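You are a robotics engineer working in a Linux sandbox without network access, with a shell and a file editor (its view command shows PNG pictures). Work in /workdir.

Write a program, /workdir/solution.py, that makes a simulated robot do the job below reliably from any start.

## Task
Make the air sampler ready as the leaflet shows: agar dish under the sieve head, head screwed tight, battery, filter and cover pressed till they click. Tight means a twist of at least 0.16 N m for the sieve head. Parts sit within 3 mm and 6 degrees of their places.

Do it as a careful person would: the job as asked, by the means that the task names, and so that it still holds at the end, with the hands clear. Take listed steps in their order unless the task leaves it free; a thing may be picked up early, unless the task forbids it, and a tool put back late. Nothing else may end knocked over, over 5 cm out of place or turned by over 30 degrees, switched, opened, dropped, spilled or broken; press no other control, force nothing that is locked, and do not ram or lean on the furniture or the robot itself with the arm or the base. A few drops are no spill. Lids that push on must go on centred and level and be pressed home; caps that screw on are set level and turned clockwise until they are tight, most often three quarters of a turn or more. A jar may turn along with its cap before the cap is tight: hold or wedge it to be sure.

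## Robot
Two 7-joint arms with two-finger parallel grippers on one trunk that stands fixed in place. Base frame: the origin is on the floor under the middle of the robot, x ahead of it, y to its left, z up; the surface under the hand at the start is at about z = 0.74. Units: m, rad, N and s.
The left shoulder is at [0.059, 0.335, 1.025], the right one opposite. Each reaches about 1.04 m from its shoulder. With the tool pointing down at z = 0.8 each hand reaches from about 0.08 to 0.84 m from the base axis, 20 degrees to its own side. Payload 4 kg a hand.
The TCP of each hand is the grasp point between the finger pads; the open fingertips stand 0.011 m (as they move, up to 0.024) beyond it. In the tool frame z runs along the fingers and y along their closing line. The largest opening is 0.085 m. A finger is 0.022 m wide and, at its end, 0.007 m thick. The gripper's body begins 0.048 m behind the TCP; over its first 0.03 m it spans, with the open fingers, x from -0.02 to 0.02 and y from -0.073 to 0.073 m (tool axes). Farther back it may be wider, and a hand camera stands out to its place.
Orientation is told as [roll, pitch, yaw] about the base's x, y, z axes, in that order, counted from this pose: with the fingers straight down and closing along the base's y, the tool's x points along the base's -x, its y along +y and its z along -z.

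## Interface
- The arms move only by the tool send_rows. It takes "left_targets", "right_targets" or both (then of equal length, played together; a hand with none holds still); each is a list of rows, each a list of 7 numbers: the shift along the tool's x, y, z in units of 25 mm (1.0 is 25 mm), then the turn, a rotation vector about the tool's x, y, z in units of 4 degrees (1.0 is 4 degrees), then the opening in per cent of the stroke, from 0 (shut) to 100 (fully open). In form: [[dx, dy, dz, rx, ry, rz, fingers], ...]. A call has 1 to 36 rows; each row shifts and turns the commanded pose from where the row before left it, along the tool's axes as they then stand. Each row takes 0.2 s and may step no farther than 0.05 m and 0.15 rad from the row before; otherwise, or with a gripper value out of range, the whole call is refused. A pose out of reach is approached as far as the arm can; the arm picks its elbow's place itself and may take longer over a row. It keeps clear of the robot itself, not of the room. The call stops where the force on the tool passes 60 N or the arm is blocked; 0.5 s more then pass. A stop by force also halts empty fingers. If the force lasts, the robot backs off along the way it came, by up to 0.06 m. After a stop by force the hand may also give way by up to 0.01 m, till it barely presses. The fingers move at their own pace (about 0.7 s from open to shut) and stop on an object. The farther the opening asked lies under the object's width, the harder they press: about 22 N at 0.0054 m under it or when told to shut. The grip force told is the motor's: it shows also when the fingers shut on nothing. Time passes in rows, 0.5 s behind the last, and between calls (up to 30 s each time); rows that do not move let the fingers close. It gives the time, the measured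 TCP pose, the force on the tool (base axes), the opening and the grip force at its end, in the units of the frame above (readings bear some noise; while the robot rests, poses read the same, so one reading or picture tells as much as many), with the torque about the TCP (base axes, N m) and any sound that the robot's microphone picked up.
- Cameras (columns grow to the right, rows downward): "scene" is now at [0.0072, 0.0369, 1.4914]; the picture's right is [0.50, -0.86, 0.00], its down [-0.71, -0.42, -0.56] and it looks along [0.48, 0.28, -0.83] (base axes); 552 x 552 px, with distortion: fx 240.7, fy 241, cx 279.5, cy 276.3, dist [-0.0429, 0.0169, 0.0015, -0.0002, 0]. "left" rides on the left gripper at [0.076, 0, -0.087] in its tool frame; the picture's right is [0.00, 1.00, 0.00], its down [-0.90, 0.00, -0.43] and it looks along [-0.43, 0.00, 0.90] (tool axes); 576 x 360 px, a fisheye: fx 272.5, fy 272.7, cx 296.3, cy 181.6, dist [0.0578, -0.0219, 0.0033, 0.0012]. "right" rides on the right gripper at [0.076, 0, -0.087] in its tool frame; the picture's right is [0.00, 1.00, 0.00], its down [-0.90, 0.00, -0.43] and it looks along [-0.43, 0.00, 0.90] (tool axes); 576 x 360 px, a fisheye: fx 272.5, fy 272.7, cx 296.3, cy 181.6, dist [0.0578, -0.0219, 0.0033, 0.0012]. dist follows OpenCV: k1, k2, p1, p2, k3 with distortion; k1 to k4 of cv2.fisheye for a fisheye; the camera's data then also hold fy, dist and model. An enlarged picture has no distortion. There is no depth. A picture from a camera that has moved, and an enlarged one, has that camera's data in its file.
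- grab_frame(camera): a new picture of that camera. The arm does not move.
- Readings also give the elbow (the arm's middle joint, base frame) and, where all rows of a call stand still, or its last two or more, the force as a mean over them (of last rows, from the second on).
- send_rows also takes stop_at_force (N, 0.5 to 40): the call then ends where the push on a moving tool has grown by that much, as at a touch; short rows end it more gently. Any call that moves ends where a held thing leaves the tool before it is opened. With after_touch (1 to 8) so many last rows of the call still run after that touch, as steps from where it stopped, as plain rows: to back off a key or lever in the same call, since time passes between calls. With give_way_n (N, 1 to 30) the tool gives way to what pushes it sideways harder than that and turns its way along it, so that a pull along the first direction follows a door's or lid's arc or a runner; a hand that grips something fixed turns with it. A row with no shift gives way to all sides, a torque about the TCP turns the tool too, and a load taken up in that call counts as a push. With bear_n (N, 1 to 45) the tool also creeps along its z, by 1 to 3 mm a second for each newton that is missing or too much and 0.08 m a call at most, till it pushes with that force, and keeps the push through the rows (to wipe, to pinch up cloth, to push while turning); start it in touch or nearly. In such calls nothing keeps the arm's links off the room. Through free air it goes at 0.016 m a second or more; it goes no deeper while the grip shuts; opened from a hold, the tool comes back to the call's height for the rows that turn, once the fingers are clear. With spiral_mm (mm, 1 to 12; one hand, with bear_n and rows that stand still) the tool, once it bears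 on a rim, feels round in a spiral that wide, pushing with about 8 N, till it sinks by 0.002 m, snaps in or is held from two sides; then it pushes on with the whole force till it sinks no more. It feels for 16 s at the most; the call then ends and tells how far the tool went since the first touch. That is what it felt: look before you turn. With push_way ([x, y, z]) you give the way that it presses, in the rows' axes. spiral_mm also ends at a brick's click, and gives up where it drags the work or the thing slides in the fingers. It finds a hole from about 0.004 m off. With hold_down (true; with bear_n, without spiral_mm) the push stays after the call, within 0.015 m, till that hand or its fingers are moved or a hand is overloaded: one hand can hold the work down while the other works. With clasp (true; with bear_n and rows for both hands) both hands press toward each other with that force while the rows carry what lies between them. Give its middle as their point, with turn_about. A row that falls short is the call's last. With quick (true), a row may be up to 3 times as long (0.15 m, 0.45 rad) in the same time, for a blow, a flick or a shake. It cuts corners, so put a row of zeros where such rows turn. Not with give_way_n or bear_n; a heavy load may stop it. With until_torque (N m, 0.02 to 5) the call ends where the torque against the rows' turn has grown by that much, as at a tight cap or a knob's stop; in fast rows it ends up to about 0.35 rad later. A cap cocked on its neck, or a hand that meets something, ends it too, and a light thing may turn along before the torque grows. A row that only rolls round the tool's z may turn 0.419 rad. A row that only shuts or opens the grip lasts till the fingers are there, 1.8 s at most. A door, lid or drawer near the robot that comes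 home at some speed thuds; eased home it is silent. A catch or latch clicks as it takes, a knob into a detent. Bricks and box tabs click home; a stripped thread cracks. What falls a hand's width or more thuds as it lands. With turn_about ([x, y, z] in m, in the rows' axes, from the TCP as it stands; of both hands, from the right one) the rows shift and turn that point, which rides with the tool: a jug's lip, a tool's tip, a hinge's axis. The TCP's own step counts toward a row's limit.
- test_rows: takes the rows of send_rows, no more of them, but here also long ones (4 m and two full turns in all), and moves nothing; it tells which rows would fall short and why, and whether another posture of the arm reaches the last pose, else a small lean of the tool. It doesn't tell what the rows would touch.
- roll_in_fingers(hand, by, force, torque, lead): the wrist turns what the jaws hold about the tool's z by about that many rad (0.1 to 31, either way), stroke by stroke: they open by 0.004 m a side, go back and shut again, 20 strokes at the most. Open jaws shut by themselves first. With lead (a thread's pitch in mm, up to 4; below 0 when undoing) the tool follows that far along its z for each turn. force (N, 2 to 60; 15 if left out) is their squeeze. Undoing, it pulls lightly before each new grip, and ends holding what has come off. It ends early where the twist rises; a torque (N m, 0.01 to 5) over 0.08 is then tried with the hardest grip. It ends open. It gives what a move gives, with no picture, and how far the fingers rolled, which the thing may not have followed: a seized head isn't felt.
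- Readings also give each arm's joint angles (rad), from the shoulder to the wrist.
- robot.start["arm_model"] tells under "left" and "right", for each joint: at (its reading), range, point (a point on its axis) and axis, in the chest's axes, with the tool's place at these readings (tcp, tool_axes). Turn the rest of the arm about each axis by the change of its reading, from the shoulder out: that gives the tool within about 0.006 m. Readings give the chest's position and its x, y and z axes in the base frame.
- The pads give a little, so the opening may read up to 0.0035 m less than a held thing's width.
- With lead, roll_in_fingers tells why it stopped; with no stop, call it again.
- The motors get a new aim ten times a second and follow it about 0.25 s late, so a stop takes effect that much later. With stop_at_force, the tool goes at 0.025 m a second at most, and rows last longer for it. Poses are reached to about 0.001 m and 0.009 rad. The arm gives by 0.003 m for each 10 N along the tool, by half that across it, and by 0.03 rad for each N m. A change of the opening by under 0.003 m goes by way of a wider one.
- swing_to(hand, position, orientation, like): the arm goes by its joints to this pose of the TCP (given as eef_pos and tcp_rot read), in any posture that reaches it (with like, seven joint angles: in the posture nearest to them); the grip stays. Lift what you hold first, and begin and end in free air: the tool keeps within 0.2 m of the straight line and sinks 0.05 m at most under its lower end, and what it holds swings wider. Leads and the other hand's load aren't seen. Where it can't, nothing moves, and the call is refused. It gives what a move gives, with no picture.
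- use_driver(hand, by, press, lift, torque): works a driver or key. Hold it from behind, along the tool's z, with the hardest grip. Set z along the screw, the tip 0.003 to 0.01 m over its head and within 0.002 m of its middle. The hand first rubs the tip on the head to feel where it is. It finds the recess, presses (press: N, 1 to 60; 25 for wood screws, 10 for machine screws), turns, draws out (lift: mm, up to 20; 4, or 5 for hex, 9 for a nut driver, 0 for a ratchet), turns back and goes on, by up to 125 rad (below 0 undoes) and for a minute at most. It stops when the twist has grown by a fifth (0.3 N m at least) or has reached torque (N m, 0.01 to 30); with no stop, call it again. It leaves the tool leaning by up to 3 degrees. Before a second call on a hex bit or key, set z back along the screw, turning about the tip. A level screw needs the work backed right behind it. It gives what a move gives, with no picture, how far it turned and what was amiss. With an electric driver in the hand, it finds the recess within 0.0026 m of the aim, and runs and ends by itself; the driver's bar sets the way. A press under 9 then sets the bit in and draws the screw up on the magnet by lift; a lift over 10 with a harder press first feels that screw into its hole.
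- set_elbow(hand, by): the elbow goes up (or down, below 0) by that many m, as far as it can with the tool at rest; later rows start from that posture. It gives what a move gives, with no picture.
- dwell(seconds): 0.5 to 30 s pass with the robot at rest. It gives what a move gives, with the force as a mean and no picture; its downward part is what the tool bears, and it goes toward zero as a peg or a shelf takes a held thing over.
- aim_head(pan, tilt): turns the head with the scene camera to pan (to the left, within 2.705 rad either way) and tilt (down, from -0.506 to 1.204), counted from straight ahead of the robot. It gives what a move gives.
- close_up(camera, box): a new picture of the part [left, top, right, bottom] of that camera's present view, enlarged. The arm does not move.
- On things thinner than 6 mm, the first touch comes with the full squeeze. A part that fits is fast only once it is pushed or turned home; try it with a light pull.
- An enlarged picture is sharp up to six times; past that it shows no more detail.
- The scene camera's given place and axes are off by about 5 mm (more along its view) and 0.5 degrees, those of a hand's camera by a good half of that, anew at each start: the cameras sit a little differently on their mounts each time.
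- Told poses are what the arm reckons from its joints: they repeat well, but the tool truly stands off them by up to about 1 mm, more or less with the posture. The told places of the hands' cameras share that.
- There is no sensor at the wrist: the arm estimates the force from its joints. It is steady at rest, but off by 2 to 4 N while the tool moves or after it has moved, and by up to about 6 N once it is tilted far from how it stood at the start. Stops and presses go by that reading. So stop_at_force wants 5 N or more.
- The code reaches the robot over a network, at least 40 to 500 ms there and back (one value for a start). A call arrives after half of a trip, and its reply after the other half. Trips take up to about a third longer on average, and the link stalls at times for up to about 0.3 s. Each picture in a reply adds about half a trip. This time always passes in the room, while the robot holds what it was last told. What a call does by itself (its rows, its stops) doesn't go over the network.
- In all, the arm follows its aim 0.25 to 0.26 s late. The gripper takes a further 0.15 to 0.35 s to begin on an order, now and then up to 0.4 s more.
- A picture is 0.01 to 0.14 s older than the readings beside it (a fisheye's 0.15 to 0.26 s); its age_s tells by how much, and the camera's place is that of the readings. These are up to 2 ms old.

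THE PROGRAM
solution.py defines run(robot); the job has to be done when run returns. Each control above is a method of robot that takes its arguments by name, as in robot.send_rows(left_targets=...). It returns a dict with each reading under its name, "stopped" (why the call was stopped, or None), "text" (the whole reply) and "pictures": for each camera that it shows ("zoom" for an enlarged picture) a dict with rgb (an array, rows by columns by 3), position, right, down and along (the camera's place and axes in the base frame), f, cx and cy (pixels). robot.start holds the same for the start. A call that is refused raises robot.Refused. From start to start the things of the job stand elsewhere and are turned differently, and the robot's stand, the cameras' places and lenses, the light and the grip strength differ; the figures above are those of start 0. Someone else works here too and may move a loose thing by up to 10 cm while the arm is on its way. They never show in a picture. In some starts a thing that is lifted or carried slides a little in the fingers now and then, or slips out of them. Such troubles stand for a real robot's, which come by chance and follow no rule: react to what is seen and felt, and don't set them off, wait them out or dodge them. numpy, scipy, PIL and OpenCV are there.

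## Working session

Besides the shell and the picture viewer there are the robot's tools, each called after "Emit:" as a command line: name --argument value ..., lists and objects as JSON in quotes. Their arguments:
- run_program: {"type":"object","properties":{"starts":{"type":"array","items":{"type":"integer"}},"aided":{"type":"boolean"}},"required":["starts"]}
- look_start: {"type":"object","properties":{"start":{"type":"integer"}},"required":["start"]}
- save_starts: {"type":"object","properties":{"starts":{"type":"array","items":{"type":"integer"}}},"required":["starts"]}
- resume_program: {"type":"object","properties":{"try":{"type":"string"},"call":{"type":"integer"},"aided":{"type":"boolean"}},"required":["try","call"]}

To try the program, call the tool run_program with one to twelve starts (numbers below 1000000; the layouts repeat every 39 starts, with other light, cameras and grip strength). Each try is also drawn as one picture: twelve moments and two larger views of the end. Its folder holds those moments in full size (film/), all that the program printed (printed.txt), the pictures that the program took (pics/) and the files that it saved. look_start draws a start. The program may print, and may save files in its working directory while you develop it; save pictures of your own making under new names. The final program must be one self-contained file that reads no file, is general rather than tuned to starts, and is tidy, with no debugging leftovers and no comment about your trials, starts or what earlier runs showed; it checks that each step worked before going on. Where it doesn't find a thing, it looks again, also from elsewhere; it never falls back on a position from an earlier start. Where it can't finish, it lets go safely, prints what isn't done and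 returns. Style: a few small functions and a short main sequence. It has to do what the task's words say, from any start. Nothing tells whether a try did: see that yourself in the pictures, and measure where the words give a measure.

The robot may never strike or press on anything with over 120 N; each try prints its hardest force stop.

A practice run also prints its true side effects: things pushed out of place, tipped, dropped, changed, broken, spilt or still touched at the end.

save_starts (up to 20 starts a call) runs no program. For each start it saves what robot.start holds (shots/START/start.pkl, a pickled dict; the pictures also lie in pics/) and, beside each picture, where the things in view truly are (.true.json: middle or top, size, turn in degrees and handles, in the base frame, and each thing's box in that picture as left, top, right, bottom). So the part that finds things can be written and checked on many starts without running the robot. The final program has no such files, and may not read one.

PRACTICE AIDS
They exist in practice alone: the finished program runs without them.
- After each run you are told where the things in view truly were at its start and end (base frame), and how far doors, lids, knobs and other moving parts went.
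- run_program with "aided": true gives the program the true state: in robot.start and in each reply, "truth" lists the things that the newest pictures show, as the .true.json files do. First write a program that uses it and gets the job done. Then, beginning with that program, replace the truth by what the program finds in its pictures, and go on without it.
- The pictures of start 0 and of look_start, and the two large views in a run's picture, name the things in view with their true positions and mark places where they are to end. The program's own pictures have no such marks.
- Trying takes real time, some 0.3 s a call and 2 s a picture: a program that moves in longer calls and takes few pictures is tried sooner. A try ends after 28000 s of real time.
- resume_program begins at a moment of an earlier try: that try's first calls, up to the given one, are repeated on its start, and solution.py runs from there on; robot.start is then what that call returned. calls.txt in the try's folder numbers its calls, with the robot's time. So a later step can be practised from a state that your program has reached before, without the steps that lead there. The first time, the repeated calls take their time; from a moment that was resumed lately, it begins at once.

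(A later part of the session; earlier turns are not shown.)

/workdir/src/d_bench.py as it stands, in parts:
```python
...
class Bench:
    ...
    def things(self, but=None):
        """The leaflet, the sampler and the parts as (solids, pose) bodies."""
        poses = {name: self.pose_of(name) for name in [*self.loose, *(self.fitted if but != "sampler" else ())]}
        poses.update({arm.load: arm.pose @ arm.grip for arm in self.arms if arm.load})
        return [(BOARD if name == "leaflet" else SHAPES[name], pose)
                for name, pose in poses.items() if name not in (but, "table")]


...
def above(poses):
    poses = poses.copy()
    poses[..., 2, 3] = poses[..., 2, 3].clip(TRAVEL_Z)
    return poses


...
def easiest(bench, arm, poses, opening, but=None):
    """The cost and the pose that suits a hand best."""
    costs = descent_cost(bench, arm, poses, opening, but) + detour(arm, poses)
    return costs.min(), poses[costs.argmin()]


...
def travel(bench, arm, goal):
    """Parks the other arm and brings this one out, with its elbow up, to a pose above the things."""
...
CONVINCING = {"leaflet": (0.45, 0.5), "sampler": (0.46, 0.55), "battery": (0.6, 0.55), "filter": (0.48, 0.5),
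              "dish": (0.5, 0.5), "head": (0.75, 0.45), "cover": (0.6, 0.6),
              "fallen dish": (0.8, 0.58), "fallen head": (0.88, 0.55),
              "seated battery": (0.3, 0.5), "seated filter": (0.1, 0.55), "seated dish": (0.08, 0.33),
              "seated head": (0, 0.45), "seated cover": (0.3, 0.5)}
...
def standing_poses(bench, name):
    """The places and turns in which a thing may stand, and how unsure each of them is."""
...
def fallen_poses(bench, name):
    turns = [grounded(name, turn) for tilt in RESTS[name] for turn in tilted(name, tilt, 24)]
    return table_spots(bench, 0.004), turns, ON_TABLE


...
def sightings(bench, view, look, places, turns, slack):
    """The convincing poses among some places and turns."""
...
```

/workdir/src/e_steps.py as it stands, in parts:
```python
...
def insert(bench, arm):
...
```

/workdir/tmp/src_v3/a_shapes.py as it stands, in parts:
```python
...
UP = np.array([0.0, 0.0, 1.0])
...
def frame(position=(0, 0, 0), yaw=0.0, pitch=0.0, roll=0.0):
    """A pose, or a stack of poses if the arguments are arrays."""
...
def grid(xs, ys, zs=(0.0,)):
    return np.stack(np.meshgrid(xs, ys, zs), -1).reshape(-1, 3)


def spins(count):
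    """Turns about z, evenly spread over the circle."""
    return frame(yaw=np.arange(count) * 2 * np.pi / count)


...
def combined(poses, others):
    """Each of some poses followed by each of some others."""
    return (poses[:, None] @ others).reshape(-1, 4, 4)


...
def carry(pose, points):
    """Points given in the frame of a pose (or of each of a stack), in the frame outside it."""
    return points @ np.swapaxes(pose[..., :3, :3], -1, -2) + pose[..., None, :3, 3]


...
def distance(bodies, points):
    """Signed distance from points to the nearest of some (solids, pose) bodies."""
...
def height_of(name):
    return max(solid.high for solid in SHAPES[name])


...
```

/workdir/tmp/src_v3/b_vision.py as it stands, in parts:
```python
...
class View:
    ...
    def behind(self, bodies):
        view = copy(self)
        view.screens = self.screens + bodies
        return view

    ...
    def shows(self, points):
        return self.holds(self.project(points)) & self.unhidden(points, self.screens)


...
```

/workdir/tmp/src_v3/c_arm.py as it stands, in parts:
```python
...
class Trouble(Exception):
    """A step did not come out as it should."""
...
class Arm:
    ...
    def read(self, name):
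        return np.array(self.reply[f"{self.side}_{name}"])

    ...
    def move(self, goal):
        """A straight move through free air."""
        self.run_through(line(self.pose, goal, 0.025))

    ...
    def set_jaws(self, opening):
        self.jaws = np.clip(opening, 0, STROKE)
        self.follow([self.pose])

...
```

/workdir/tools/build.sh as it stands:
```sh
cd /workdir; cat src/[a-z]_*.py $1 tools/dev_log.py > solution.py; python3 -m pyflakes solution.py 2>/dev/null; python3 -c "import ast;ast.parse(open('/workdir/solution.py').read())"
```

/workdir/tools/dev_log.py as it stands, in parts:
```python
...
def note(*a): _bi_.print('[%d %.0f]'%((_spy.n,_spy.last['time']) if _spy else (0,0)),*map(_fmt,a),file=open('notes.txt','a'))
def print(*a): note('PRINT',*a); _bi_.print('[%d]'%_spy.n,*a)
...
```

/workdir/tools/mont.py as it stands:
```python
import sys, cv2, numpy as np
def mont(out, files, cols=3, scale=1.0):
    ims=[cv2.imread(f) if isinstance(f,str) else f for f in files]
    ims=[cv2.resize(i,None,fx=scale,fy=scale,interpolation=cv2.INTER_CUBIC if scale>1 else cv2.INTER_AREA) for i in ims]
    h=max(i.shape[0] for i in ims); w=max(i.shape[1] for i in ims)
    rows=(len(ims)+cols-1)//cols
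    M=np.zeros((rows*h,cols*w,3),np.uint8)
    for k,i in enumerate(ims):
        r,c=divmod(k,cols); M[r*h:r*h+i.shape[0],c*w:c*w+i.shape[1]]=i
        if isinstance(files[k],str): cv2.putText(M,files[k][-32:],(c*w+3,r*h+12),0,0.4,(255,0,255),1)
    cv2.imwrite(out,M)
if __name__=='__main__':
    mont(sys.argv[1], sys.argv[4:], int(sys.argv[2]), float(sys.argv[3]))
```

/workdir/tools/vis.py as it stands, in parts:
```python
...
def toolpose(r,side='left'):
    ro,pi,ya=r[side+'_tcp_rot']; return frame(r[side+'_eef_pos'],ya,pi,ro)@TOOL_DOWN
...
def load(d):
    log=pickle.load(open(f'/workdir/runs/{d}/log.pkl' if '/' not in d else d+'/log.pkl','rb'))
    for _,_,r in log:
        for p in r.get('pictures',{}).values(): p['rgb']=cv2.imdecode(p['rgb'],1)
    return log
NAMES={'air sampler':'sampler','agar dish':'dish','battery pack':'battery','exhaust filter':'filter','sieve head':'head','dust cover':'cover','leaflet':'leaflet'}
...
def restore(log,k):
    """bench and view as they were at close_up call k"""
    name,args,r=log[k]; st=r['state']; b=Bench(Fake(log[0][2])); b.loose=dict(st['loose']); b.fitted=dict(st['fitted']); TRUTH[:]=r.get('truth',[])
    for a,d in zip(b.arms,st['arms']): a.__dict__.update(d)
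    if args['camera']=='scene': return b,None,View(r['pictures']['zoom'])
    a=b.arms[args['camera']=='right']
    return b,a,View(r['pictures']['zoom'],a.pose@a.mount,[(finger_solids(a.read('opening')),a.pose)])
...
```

```bash
cd /workdir; cat > tmp/lean.py <<'E'
_LIMIT=620
_pick=pick_up; _dropped={'battery','filter'}; _rng=None
def pick_up(bench,name):
    global _rng
    arm=_pick(bench,name)
    if name not in _dropped:
        _dropped.add(name)
        _rng=_rng or np.random.default_rng(int(abs(bench.loose['table'][0,3])*1e6))
        out=_rng.uniform(.25,.7)*{'dish':.019,'head':.027,'cover':.03,'battery':.011,'filter':.008}[name]-.003
        pts=np.vstack([grid(np.linspace(-.04,.07,6),[-.048-out,.048+out],[.051]),grid([.1+out],[0],[.051])])
        pts=carry(bench.loose['sampler'],pts); pts=pts[distance(bench.things('sampler')[:-1],pts-.04*UP)>.05]
        pts=pts[carry(inv(bench.loose['table']),pts)[:,1]>-.11]
        if not len(pts): return arm
        c,pose=easiest(bench,arm,combined(frame(pts),spins(24))@inv(arm.grip),arm.read('opening')+.02,name)
        if np.isinf(c): return arm
        travel(bench,arm,above(pose)); arm.move(pose)
        arm.set_jaws(arm.read('opening')+.02); arm.load=None; arm.move(above(pose))
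        note('DROPPED',name)
        raise Trouble('dev drop '+name)
    return arm
E
sh tools/build.sh tmp/lean.py
```

```text
(no output)
```

Emit:
run_program --starts '[5,10,18,19,23,28]' --aided true

```text
start 5: the program ran to its end; ended at 1188 s after 470 calls; force stops 0; side effects: none; picture: runs/043_start5/film.png
truly, at the start (base frame, m): air sampler middle [0.409, 0.281, 0.772], turned 87.0 degrees; agar dish middle [0.349, 0.074, 0.747], turned -4.0 degrees; battery pack middle [0.522, 0.55, 0.765], turned 163.0 degrees; exhaust filter middle [0.405, 0.448, 0.764], turned -88.0 degrees; sieve head middle [0.518, 0.233, 0.756], turned 123.0 degrees; dust cover middle [0.486, 0.121, 0.753], turned -105.0 degrees; leaflet middle [0.663, 0.31, 0.887], turned -90.0 degrees
truly, at the end (base frame, m): air sampler middle [0.409, 0.281, 0.772], turned 88.0 degrees; agar dish middle [0.411, 0.336, 0.807], turned 111.0 degrees; battery pack middle [0.406, 0.213, 0.813], turned -92.0 degrees; exhaust filter middle [0.408, 0.269, 0.814], turned -120.0 degrees; sieve head middle [0.411, 0.336, 0.808], turned -19.0 degrees; dust cover middle [0.411, 0.336, 0.831], turned 177.0 degrees; tin middle [0.228, 0.83, 0.748], turned -90.0 degrees; logger middle [0.158, 0.905, 0.748], turned -6.0 degrees
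[28] Trouble: stopped in row 5 (left hand): the held thing left the tool; the commanded pose is now the measured one
[59] Trouble: stopped in row 5 (right hand): the held thing left the tool; the commanded pose is now the measured one
[71] Trouble: stopped in row 6 (right hand): the held thing left the tool; the commanded pose is now the measured one
[110] Trouble: stopped in row 5 (right hand): the held thing left the tool; the commanded pose is now the measured one
[176] Trouble: dev drop dish
[204] Trouble: stopped in row 6 (left hand): the held thing left the tool; the commanded pose is now the measured one
[220] Trouble: dev drop head
[228] Trouble: the dish does not sit in its place
[259] Trouble: the head is no longer where it was
[269] Trouble: the head is no longer where it was
[290] Trouble: the head did not enter its seat
[324] Trouble: stopped in row 6 (left hand): the held thing left the tool; the commanded pose is now the measured one
[432] Trouble: dev drop cover
[470] The air sampler is ready.

start 10: the program ran to its end; ended at 942 s after 363 calls; force stops 0; side effects: none; picture: runs/043_start10/film.png
truly, at the start (base frame, m): air sampler middle [0.679, 0.244, 0.772], turned 26.0 degrees; agar dish middle [0.451, -0.002, 0.747], turned 136.0 degrees; battery pack middle [0.574, 0.116, 0.765], turned 41.0 degrees; exhaust filter middle [0.794, 0.068, 0.764], turned 119.0 degrees; sieve head middle [0.501, 0.098, 0.756], turned -129.0 degrees; dust cover middle [0.342, -0.135, 0.753], turned -102.0 degrees; leaflet middle [0.629, -0.127, 0.887], turned -137.0 degrees
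truly, at the end (base frame, m): air sampler middle [0.679, 0.243, 0.772], turned 26.0 degrees; agar dish middle [0.728, 0.267, 0.807], turned 152.0 degrees; battery pack middle [0.617, 0.214, 0.813], turned 26.0 degrees; exhaust filter middle [0.668, 0.238, 0.814], turned 91.0 degrees; sieve head middle [0.728, 0.267, 0.808], turned 169.0 degrees; dust cover middle [0.728, 0.267, 0.831], turned -6.0 degrees; leaflet middle [0.629, -0.128, 0.887], turned -137.0 degrees
[66] Trouble: dev drop dish
[103] Trouble: the head is no longer where it was
[122] Trouble: dev drop head
[144] Trouble: the head did not enter its seat
[185] Trouble: the left hand met something on its way
[295] Trouble: dev drop cover
[302] Trouble: the cover is no longer where it was
[363] The air sampler is ready.

start 18: the program ran to its end; ended at 349 s after 164 calls; force stops 0; side effects: none; picture: runs/043_start18/film.png
truly, at the start (base frame, m): air sampler middle [0.45, 0.28, 0.772], turned -23.0 degrees; agar dish middle [0.495, 0.036, 0.747], turned -87.0 degrees; battery pack middle [0.346, 0.455, 0.765], turned -119.0 degrees; exhaust filter middle [0.469, 0.57, 0.764], turned -85.0 degrees; sieve head middle [0.486, 0.117, 0.756], turned -140.0 degrees; dust cover middle [0.368, 0.017, 0.753], turned 47.0 degrees; leaflet middle [0.652, 0.305, 0.887], turned -87.0 degrees
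truly, at the end (base frame, m): air sampler middle [0.45, 0.28, 0.772], turned -23.0 degrees; agar dish middle [0.5, 0.259, 0.807], turned -25.0 degrees; battery pack middle [0.387, 0.306, 0.814], turned 157.0 degrees; exhaust filter middle [0.439, 0.285, 0.814], turned -81.0 degrees; sieve head middle [0.463, -0.071, 0.756], turned -26.0 degrees; dust cover middle [0.368, 0.017, 0.753], turned 47.0 degrees; leaflet middle [0.652, 0.305, 0.887], turned -87.0 degrees; tin middle [0.228, 0.83, 0.748], turned -90.0 degrees; desiccant middle [0.298, 0.9, 0.748], turned 7.0 degrees
truly, parts that move: sample box right lid wing turns from 90 (shut) to 0 (open) degrees: 0 at the start, 0 to 0 on the way, 0 at the end
[65] Trouble: dev drop dish
[96] Trouble: dev drop head
[127] Trouble: stopped in row 5 (right hand): the held thing left the tool; the commanded pose is now the measured one
[140] Trouble: the left arm fell short of its aim
[143] Trouble: the left arm fell short of its aim
[146] Trouble: the left arm fell short of its aim
[149] Trouble: the left arm fell short of its aim
[152] Trouble: the left arm fell short of its aim
[155] Trouble: the left arm fell short of its aim
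[158] Trouble: the left arm fell short of its aim
[161] Trouble: the left arm fell short of its aim
[164] Trouble: the left arm fell short of its aim
[164] The hands could not be taken clear.
[164] Not fitted and secured: dish, head, cover

start 19: the program ran to its end; ended at 772 s after 323 calls; force stops 0; side effects: none; picture: runs/043_start19/film.png
truly, at the start (base frame, m): air sampler middle [0.755, 0.242, 0.772], turned 139.0 degrees; agar dish middle [0.445, -0.074, 0.747], turned 69.0 degrees; battery pack middle [0.57, 0.011, 0.765], turned 96.0 degrees; exhaust filter middle [0.704, 0.107, 0.764], turned 120.0 degrees; sieve head middle [0.66, 0.163, 0.756], turned -124.0 degrees; dust cover middle [0.336, -0.033, 0.753], turned 62.0 degrees; leaflet middle [0.709, -0.088, 0.887], turned -134.0 degrees
truly, at the end (base frame, m): air sampler middle [0.755, 0.242, 0.772], turned 139.0 degrees; agar dish middle [0.714, 0.278, 0.807], turned 22.0 degrees; battery pack middle [0.806, 0.197, 0.813], turned 139.0 degrees; exhaust filter middle [0.764, 0.234, 0.814], turned 117.0 degrees; sieve head middle [0.714, 0.278, 0.808], turned 110.0 degrees; dust cover middle [0.714, 0.278, 0.831], turned 9.0 degrees
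[66] Trouble: dev drop dish
[79] Trouble: no hand has room to put the dish in
[131] Trouble: dev drop head
[146] Trouble: stopped in row 1 (left hand): the held thing left the tool; the commanded pose is now the measured one
[255] Trouble: dev drop cover
[288] Trouble: stopped in row 6 (left hand): the held thing left the tool; the commanded pose is now the measured one
[300] Trouble: stopped in row 1 (left hand): the held thing left the tool; the commanded pose is now the measured one
[323] The air sampler is ready.

start 23: the program ran to its end; ended at 465 s after 208 calls; force stops 0; side effects: none; picture: runs/043_start23/film.png
truly, at the start (base frame, m): air sampler middle [0.563, -0.144, 0.772], turned 46.0 degrees; agar dish middle [0.417, -0.282, 0.747], turned -116.0 degrees; battery pack middle [0.693, 0.132, 0.765], turned 13.0 degrees; exhaust filter middle [0.663, -0.015, 0.764], turned 49.0 degrees; sieve head middle [0.473, -0.051, 0.756], turned 113.0 degrees; dust cover middle [0.294, -0.233, 0.753], turned -108.0 degrees; leaflet middle [0.788, -0.118, 0.887], turned -138.0 degrees
truly, at the end (base frame, m): air sampler middle [0.563, -0.144, 0.772], turned 46.0 degrees; agar dish middle [0.601, -0.104, 0.807], turned 99.0 degrees; battery pack middle [0.516, -0.192, 0.814], turned 46.0 degrees; exhaust filter middle [0.555, -0.152, 0.814], turned 52.0 degrees; sieve head middle [0.475, 0.009, 0.756], turned -16.0 degrees; dust cover middle [0.294, -0.233, 0.753], turned -108.0 degrees
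[49] Trouble: the filter is no longer where it was
[81] Trouble: dev drop dish
[131] Trouble: dev drop head
[152] Trouble: the head is no longer where it was
[162] Trouble: the head is no longer where it was
[172] Trouble: the head is no longer where it was
[182] Trouble: the head is no longer where it was
[192] Trouble: the head is no longer where it was
[202] Trouble: the head is no longer where it was
[208] Not fitted and secured: dish, head, cover

start 28: the program ran to its end; ended at 732 s after 299 calls; force stops 0; side effects: none; picture: runs/043_start28/film.png
truly, at the start (base frame, m): air sampler middle [0.669, -0.044, 0.772], turned -129.0 degrees; agar dish middle [0.432, -0.251, 0.747], turned -38.0 degrees; battery pack middle [0.62, 0.049, 0.765], turned -124.0 degrees; exhaust filter middle [0.8, 0.117, 0.764], turned -106.0 degrees; sieve head middle [0.451, -0.089, 0.756], turned 141.0 degrees; dust cover middle [0.539, -0.155, 0.753], turned -1.0 degrees; leaflet middle [0.813, -0.104, 0.887], turned -136.0 degrees
truly, at the end (base frame, m): air sampler middle [0.669, -0.044, 0.772], turned -129.0 degrees; agar dish middle [0.634, -0.087, 0.807], turned 147.0 degrees; battery pack middle [0.711, 0.009, 0.814], turned -129.0 degrees; exhaust filter middle [0.676, -0.035, 0.814], turned -84.0 degrees; sieve head middle [0.634, -0.087, 0.808], turned -7.0 degrees; dust cover middle [0.634, -0.087, 0.831], turned -31.0 degrees
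truly, parts that move: sample box right back ear turns from 90 (shut) to 0 (open) degrees: 0 at the start, 0 to 0 on the way, 0 at the end; sample box right side turns from 90 (shut) to 0 (open) degrees: 0 at the start, 0 to 0 on the way, 0 at the end; sample box right front ear turns from 90 (shut) to 0 (open) degrees: -0 at the start, -0 to -0 on the way, -0 at the end; sample box right lid wing turns from 90 (shut) to 0 (open) degrees: 0 at the start, 0 to 0 on the way, 0 at the end; sample box back wall turns from 90 (shut) to 0 (open) degrees: -0 at the start, -0 to -0 on the way, -0 at the end
[70] Trouble: the right fingers did not close on the part
[87] Trouble: dev drop dish
[161] Trouble: dev drop head
[276] Trouble: dev drop cover
[299] The air sampler is ready.
```

```bash
cd /workdir; cp tmp/final_v3.py solution.py; grep -HE "leaning at|dragged" runs/043_*/notes.txt | cut -c6-170 | head -30
```

```text
043_start28/notes.txt:[109 248] leaning at <613.6 -32.7 758.9 | 105.8 89.6 -34.1> MISS [-0.2  0.1 -0.1] tilt 90
```

```bash
cd /workdir/tools; grep -E "^\[(12[7-9]|13[0-9]|14[0-3]) " ../runs/043_start18/notes.txt | grep -E "plan|travel|PRINT|\.\.|elbow" | cut -c1-200; python3 - <<'E'
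from vis import *
log=load('043_start18')
for k in range(134,145):
    n,a,r=log[k]
    if 'left_eef_pos' in r: note(k,n,len(a.get('left_targets',[])),toolpose(r),r['left_joint angles'],r.get('stopped'))
print(log[0][2]['arm_model']['left']['range'])
E
echo; grep -E "^\[(13[2-9]|14[0-9]|15[0-9]|16[0-2]) " ../runs/043_start23/notes.txt | grep -E "head|PRINT" | grep -v "seat head"| cut -c1-150
```

```text
[127 283]    .. send_rows {} stopped in row 5 (right hand): the held thing left the tool; the commanded pose is now the measured one None [1.4, 0.4, -0.1] [-0.3, -0.7, -0.2]
[127 283] PRINT Trouble: stopped in row 5 (right hand): the held thing left the tool; the commanded pose is now the measured one
[130 285] travel right 0 6.6 [ 0.26 -1.5   1.    1.5   0.    0.  ]
[133 298] plan look at the table 0.1907 left <442.9 381.8 980.0 | -75.0 0.0 0.0>
[133 298] travel left 0 2 [0.27 0.13 1.   1.7  0.   0.  ]
[135 308] travel left 0 0.6 [0.39 0.13 0.98 1.7  0.   0.  ]
[137 311] plan look at the table 0.07195 left <484.1 131.8 980.0 | -105.0 0.0 0.0>
[137 311] travel left 0 1.4 [ 0.47 -0.44  0.98  1.75  0.    0.  ]
[139 316] plan look at the table 0.007659 left <479.5 631.8 980.0 | -105.0 0.0 0.0>
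[139 316] travel left 0 3.803 [0.52 0.62 0.98 0.69 0.   0.  ]
[140 324] PRINT Trouble: the left arm fell short of its aim
[142 326] travel left 0 3 [0.26 1.5  1.   1.5  0.   0.  ]
[143 327] PRINT Trouble: the left arm fell short of its aim
134 send_rows 11 <327.7 366.3 999.8 | -75.1 0.1 0.1> [-1.845, 0.037, -1.698, 2.025, 0.044, 1.121, -1.703] None
135 swing_to 0 <327.6 366.3 999.6 | -75.0 -0.2 -0.2> [-1.778, 0.03, -1.62, 2.023, 0.028, 1.124, -1.688] None
136 send_rows 4 <443.3 381.9 980.3 | -75.0 0.1 0.1> [-2.496, -0.475, -1.941, 1.763, -0.466, 1.23, -1.154] None
138 send_rows 8 <484.8 131.6 979.8 | -105.0 0.2 0.3> [-2.147, -0.6, -2.135, 1.501, -0.511, 1.319, -1.251] None
140 send_rows 16 <501.3 589.0 979.7 | -105.2 0.2 -0.5> [-3.058, -1.045, -1.47, 1.328, -1.066, 1.773, 0.021] None
141 dwell 0 <501.3 589.0 980.0 | -105.2 0.2 -0.5> [-3.058, -1.045, -1.471, 1.328, -1.065, 1.773, 0.019] None
142 dwell 0 <501.3 589.0 979.9 | -105.2 0.2 -0.5> [-3.058, -1.045, -1.471, 1.328, -1.065, 1.773, 0.019] None
143 send_rows 16 <492.3 593.5 981.2 | -103.2 0.6 0.0> [-3.06, -1.037, -1.459, 1.36, -1.063, 1.763, 0.019] None
144 dwell 0 <492.3 593.3 980.9 | -103.3 0.6 -0.1> [-3.06, -1.038, -1.459, 1.358, -1.063, 1.763, 0.019] None
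[[-3.05433, 3.05433], [-2.19911, 2.19911], [-3.05433, 3.05433], [0.03491, 2.53073], [-3.05433, 3.05433], [-2.04204, 2.04204], [-3.05433, 3.05433]]

[138 327]   sighting head 0.834 0.6809 <469.6 -1.3 740.1 | -0.0 0.0 -0.0> MISS [ -5.4 -10.3   0.2] tilt 180
[142 338]   local head 0.5056 <476.6 6.4 740.0 | -0.0 0.0 -0.0> MISS [ 1.6 -2.6  0.2] tilt 180
[142 338]   sighting head 0.8311 0.4607 <477.6 10.3 740.1 | -0.1 0.0 0.0> MISS [2.6 1.3 0.2] tilt 180
[148 358] plan take the head 0.1136 right <476.6 6.4 775.4 | 110.0 -0.0 0.0> 0.054 0.07
[150 362]   local head 0.5207 <475.5 7.4 740.0 | -0.1 0.0 -0.0> MISS [ 0.5 -1.6  0.2] tilt 180
[150 362]   sighting head 0.7513 0.5124 <475.4 7.4 740.0 | -0.3 -0.0 -0.0> MISS [ 0.4 -1.6  0.2] tilt 180
[150 362] plan take the head 0.1044 right <475.5 7.4 775.4 | 109.9 0.0 0.0> 0.054 0.07
[152 366]   local head 0.3759 <475.5 7.5 740.0 | -2.2 -0.0 -0.0> MISS [ 0.5 -1.5  0.1] tilt 180
[152 366] PRINT Trouble: the head is no longer where it was
[158 374] plan take the head 0.1134 right <475.5 7.4 775.4 | 109.9 0.0 0.0> 0.054 0.07
[160 378]   local head 0.5328 <475.8 6.7 740.0 | -0.1 0.0 -0.0> MISS [ 0.8 -2.3  0.1] tilt 180
[160 378]   sighting head 0.7543 0.5246 <475.6 6.6 740.0 | -0.0 -0.0 -0.0> MISS [ 0.6 -2.4  0.2] tilt 180
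[160 378] plan take the head 0.1039 right <475.8 6.7 775.4 | 109.9 0.0 0.0> 0.054 0.07
[162 382]   local head 0.3701 <475.3 7.9 740.0 | 0.9 -0.0 -0.0> MISS [ 0.3 -1.   0.1] tilt 180
[162 382] PRINT Trouble: the head is no longer where it was
```

```bash
cd /workdir/tools; cat > t_head2.py <<'E'
import sys,time; sys.path.insert(0,'/workdir/tools')
import os,warnings; os.environ['OMP_NUM_THREADS']='1'; os.environ['OPENBLAS_NUM_THREADS']='1'; warnings.simplefilter('ignore')
import vis; from vis import *
from multiprocessing import Pool
cv2.setNumThreads(1); vis.note=lambda *a:None
CONVINCING['fallen head']=(.62,.45); CONVINCING['head']=(.62,.4)
def job(d):
    log=load(d); out=[]; sw=[]
    for k,(n,a,r) in enumerate(log):
        if n=='swing_to' and 'time' in r: sw.append((d[14:],k,a['hand'],log[k-1][2].get(a['hand']+'_joint angles'),r[a['hand']+'_joint angles'],a.get('like')))
        if n!='close_up' or 'state' not in r or 'leaflet' not in r['state']['loose'] or a['camera']=='scene': continue
        T={NAMES.get(t['name']):t for t in r.get('truth',[])}; st=r['state']; name='head'; t=T.get(name)
        if name in st['fitted'] or any(q['load'] for q in st['arms']) or 'sampler' not in st['loose']: continue
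        if not (t and t['tilt']>30) and (k*7+len(log))%9: continue
        b,arm,v=restore(log,k); w=v.behind(b.things(name)); h=height_of(name)/2; S=[]
        for look,P in ((name,standing_poses(b,name)),('fallen head',fallen_poses(b,name))):
            for p,su,ed,m in sightings(b,w,look,*P):
                tilt=np.degrees(np.arccos(p[2,2].clip(-1,1)))
                e=np.linalg.norm(p[:3,3]+h*p[:3,2]-t['centre']) if t else 1
                S.append((e<.008 and abs(tilt-t['tilt'])<15,(m-su-.05*p[2,2])/.6,su,tilt,ed,e))
        out.append((d[14:],k,t and t['tilt'],bool(t and w.shows(np.array(t['centre']))),a['box'][2]-a['box'][0],np.array(S).reshape(-1,6)))
    return out,sw
if __name__=='__main__':
    D=[os.path.dirname(f) for f in sorted(glob.glob('/workdir/runs/*/log.pkl')) if f[14:17]>='019']
    R=Pool(2).map(job,D,1); pickle.dump(R,open('/workdir/tmp/head2.pkl','wb'))
    SW=sum((r[1] for r in R),[]); print(len(SW))
    for s in SW:
        if abs(s[4][2])>.5: print(s[:3],np.round(s[3][:3],2),np.round(s[4][:3],2),np.round(s[5][:3],2))
E
time python3 t_head2.py | tail -30
```

```text
560
('025_start84', 8, 'right') [ 1.21 -0.05  1.32] [ 1.76 -0.05  1.9 ] [-0.12  0.04  0.  ]
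('043_start18', 135, 'left') [-1.84  0.04 -1.7 ] [-1.78  0.03 -1.62] [-0.13 -0.03 -0.  ]
real	7m57.423s
user	14m34.304s
sys	0m12.257s
```

```bash
cd /workdir; python3 - <<'E'
import pickle,numpy as np
from collections import Counter
np.set_printoptions(precision=2,suppress=True,linewidth=200)
R=sum((r[0] for r in pickle.load(open('tmp/head2.pkl','rb'))),[])
print(len(R))
A=np.vstack([r[5] for r in R])
for t in (0,90,180):
    S=A[abs(A[:,3]-t)<20]
    for nm,Q in (('true',S[S[:,0]>0]),('near-wrong',S[(S[:,0]==0)&(S[:,5]<.03)]),('far',S[S[:,5]>=.03])):
        if len(Q): print(t,nm,len(Q),'score',np.percentile(Q[:,1],[0,5,25,50,95,100]),'sup',np.percentile(Q[:,2],[0,5,25,50,95,100]))
def ev(th,show=False):
    c=Counter()
    for d,k,tilt,vis,box,S in R:
        S=np.array([s for s in S if s[1]>th[int(round(s[3]/90))][0] and s[2]>th[int(round(s[3]/90))][1]]).reshape(-1,6)
        key=int(round(tilt/90))*90 if vis else -1
        if not len(S): c[key,'none']+=1; continue
        b=S[(.6*S[:,1]+S[:,2]+.05*np.cos(np.radians(S[:,3]))).argmax()]
        r='ok' if b[0] else 'near' if b[5]<.03 else 'far'; c[key,r]+=1
        if show and r!='ok': print('   ',d,k,tilt,vis,box,b)
    print(th,sorted(c.items()))
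ev([(.75,.45),(.88,.55),(.88,.55)])
ev([(.75,.45),(.8,.6),(.8,.6)])
ev([(.75,.45),(.75,.6),(.75,.6)])
ev([(.75,.45),(.84,.55),(.7,.58)],1)
E
```

```text
345
0 true 68 score [0.65 0.75 0.96 0.98 1.   1.  ] sup [0.42 0.52 0.76 0.8  0.83 0.85]
0 near-wrong 58 score [0.64 0.66 0.75 0.83 1.   1.  ] sup [0.4  0.41 0.46 0.51 0.63 0.82]
0 far 35 score [0.62 0.63 0.64 0.65 0.7  0.76] sup [0.4  0.41 0.43 0.46 0.58 0.6 ]
90 true 12 score [0.66 0.74 0.85 0.9  0.96 0.98] sup [0.46 0.47 0.5  0.66 0.78 0.78]
90 near-wrong 96 score [0.65 0.67 0.73 0.76 0.94 0.97] sup [0.45 0.45 0.46 0.48 0.63 0.76]
90 far 138 score [0.62 0.63 0.67 0.71 0.8  0.83] sup [0.45 0.46 0.51 0.64 0.87 0.96]
180 true 57 score [0.64 0.68 0.73 0.79 0.96 0.97] sup [0.51 0.53 0.85 0.87 0.96 0.97]
180 near-wrong 63 score [0.68 0.77 0.83 0.89 0.96 0.96] sup [0.45 0.46 0.49 0.55 0.7  0.75]
180 far 7 score [0.66 0.67 0.69 0.7  0.73 0.73] sup [0.47 0.48 0.51 0.52 0.66 0.68]
[(0.75, 0.45), (0.88, 0.55), (0.88, 0.55)] [((-1, 'none'), 123), ((0, 'near'), 1), ((0, 'none'), 30), ((0, 'ok'), 62), ((90, 'none'), 42), ((90, 'ok'), 4), ((180, 'near'), 30), ((180, 'none'), 38), ((180, 'ok'), 15)]
[(0.75, 0.45), (0.8, 0.6), (0.8, 0.6)] [((-1, 'far'), 1), ((-1, 'none'), 122), ((0, 'far'), 1), ((0, 'near'), 4), ((0, 'none'), 26), ((0, 'ok'), 62), ((90, 'far'), 1), ((90, 'none'), 40), ((90, 'ok'), 5), ((180, 'near'), 26), ((180, 'none'), 35), ((180, 'ok'), 22)]
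[(0.75, 0.45), (0.75, 0.6), (0.75, 0.6)] [((-1, 'far'), 5), ((-1, 'none'), 118), ((0, 'far'), 4), ((0, 'near'), 4), ((0, 'none'), 23), ((0, 'ok'), 62), ((90, 'far'), 5), ((90, 'none'), 36), ((90, 'ok'), 5), ((180, 'far'), 1), ((180, 'near'), 18), ((180, 'none'), 33), ((180, 'ok'), 31)]
    020_start17 17 180 True 360 [ 0.    0.82  0.58  0.01 32.    0.  ]
    020_start17 37 180 True 360 [ 0.    0.8   0.46  0.   39.    0.  ]
    020_start17 47 180 True 360 [ 0.    0.81  0.55  0.   46.45  0.  ]
    020_start17 86 180 True 250 [  0.     0.77   0.63   0.07 158.     0.  ]
    021_start17 32 0 True 360 [  0.     0.87   0.72 179.99  81.     0.  ]
    021_start40 192 0 True 360 [  0.     0.77   0.62 179.99  68.     0.  ]
    021_start40 372 0 True 360 [  0.     0.77   0.59 179.99  67.     0.  ]
    025_start54 107 0 True 360 [  0.     0.9    0.62 179.99  78.     0.01]
    027_start119 19 0 True 360 [  0.     0.87   0.65 180.    85.     0.  ]
    027_start80 19 0 True 360 [  0.     0.88   0.62 180.    80.     0.  ]
    042_start3918 148 180 True 360 [ 0.    0.77  0.68  0.   51.    0.  ]
    043_start10 161 180 True 250 [  0.     0.76   0.62   0.12 159.     0.  ]
    043_start18 101 180 True 360 [ 0.    0.98  0.63  0.   42.    0.  ]
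    043_start18 107 180 True 250 [  0.     0.85   0.54   0.11 149.     0.  ]
    043_start23 160 180 True 360 [ 0.    0.75  0.52  0.01 64.    0.  ]
    043_start23 170 180 True 360 [ 0.    0.75  0.52  0.01 64.    0.  ]
    043_start23 200 180 True 360 [ 0.    0.75  0.53  0.01 65.    0.  ]
    043_start5 301 180 True 360 [ 0.    0.95  0.82  0.   45.    0.  ]
[(0.75, 0.45), (0.84, 0.55), (0.7, 0.58)] [((-1, 'none'), 123), ((0, 'near'), 6), ((0, 'none'), 25), ((0, 'ok'), 62), ((90, 'none'), 41), ((90, 'ok'), 5), ((180, 'near'), 12), ((180, 'none'), 33), ((180, 'ok'), 38)]
```

```bash
cd /workdir && ls && ls src tools tmp | head -120 && wc -l src/*.py solution.py
```

```text
pics
runs
shots
solution.py
src
start0
tmp
tools
src:
a_shapes.py
b_vision.py
c_arm.py
d_bench.py
e_steps.py

tmp:
a.png
all.png
b.png
b_vision_old.py
cast.pkl
cast_small.pkl
cramp.pkl
dragtest.py
drop.py
e1.py
e2.py
e3.py
e4.py
elbows.pkl
exp.py
final_v1.py
final_v2.py
final_v3.py
find.pkl
fixL.py
flip.py
head2.pkl
l34.pkl
lean.py
lim.py
lim2.py
m1.py
merit.pkl
merit_head.pkl
mock.pkl
mock2.pkl
o.png
prop2.pkl
q.py
q2.py
q3.py
q4.py
refit.pkl
res.py
s34.png
seat.pkl
src_012
src_v1
src_v2
src_v3
t_merit_head.py
v1.py
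v2.py
views_dish.pkl
views_head.pkl
x.py

tools:
M0.npy
ba1.py
ba2.py
ba3.py
ba4.py
ba5.py
ba6.py
base.py
build.sh
cal.pkl
crops.py
dev_log.py
ed.py
final.py
layouts.pkl
mk_layouts.py
mk_layouts2.py
mont.py
rect.py
show.py
t_anew.py
t_cal.py
t_cal2.py
t_cast.py
t_cast2.py
t_cast3.py
t_cast4.py
t_col.py
t_cramp.py
t_drag.py
t_elbow.py
t_fallen.py
t_find.py
t_head2.py
t_leaf.py
t_leaflet.py
t_load.py
t_merit.py
t_mock.py
t_mock2.py
t_over.py
t_prop.py
t_prop2.py
t_refit.py
t_replay.py
t_ring.py
t_screw.py
t_seat.py
t_slips.py
t_table.py
t_table2.py
t_trouble.py
t_var2.py
t_var3.py
t_variant.py
t_wall.py
t_why.py
vis.py
   205 src/a_shapes.py
   222 src/b_vision.py
   180 src/c_arm.py
   424 src/d_bench.py
   400 src/e_steps.py
  1379 solution.py
  2810 total
```

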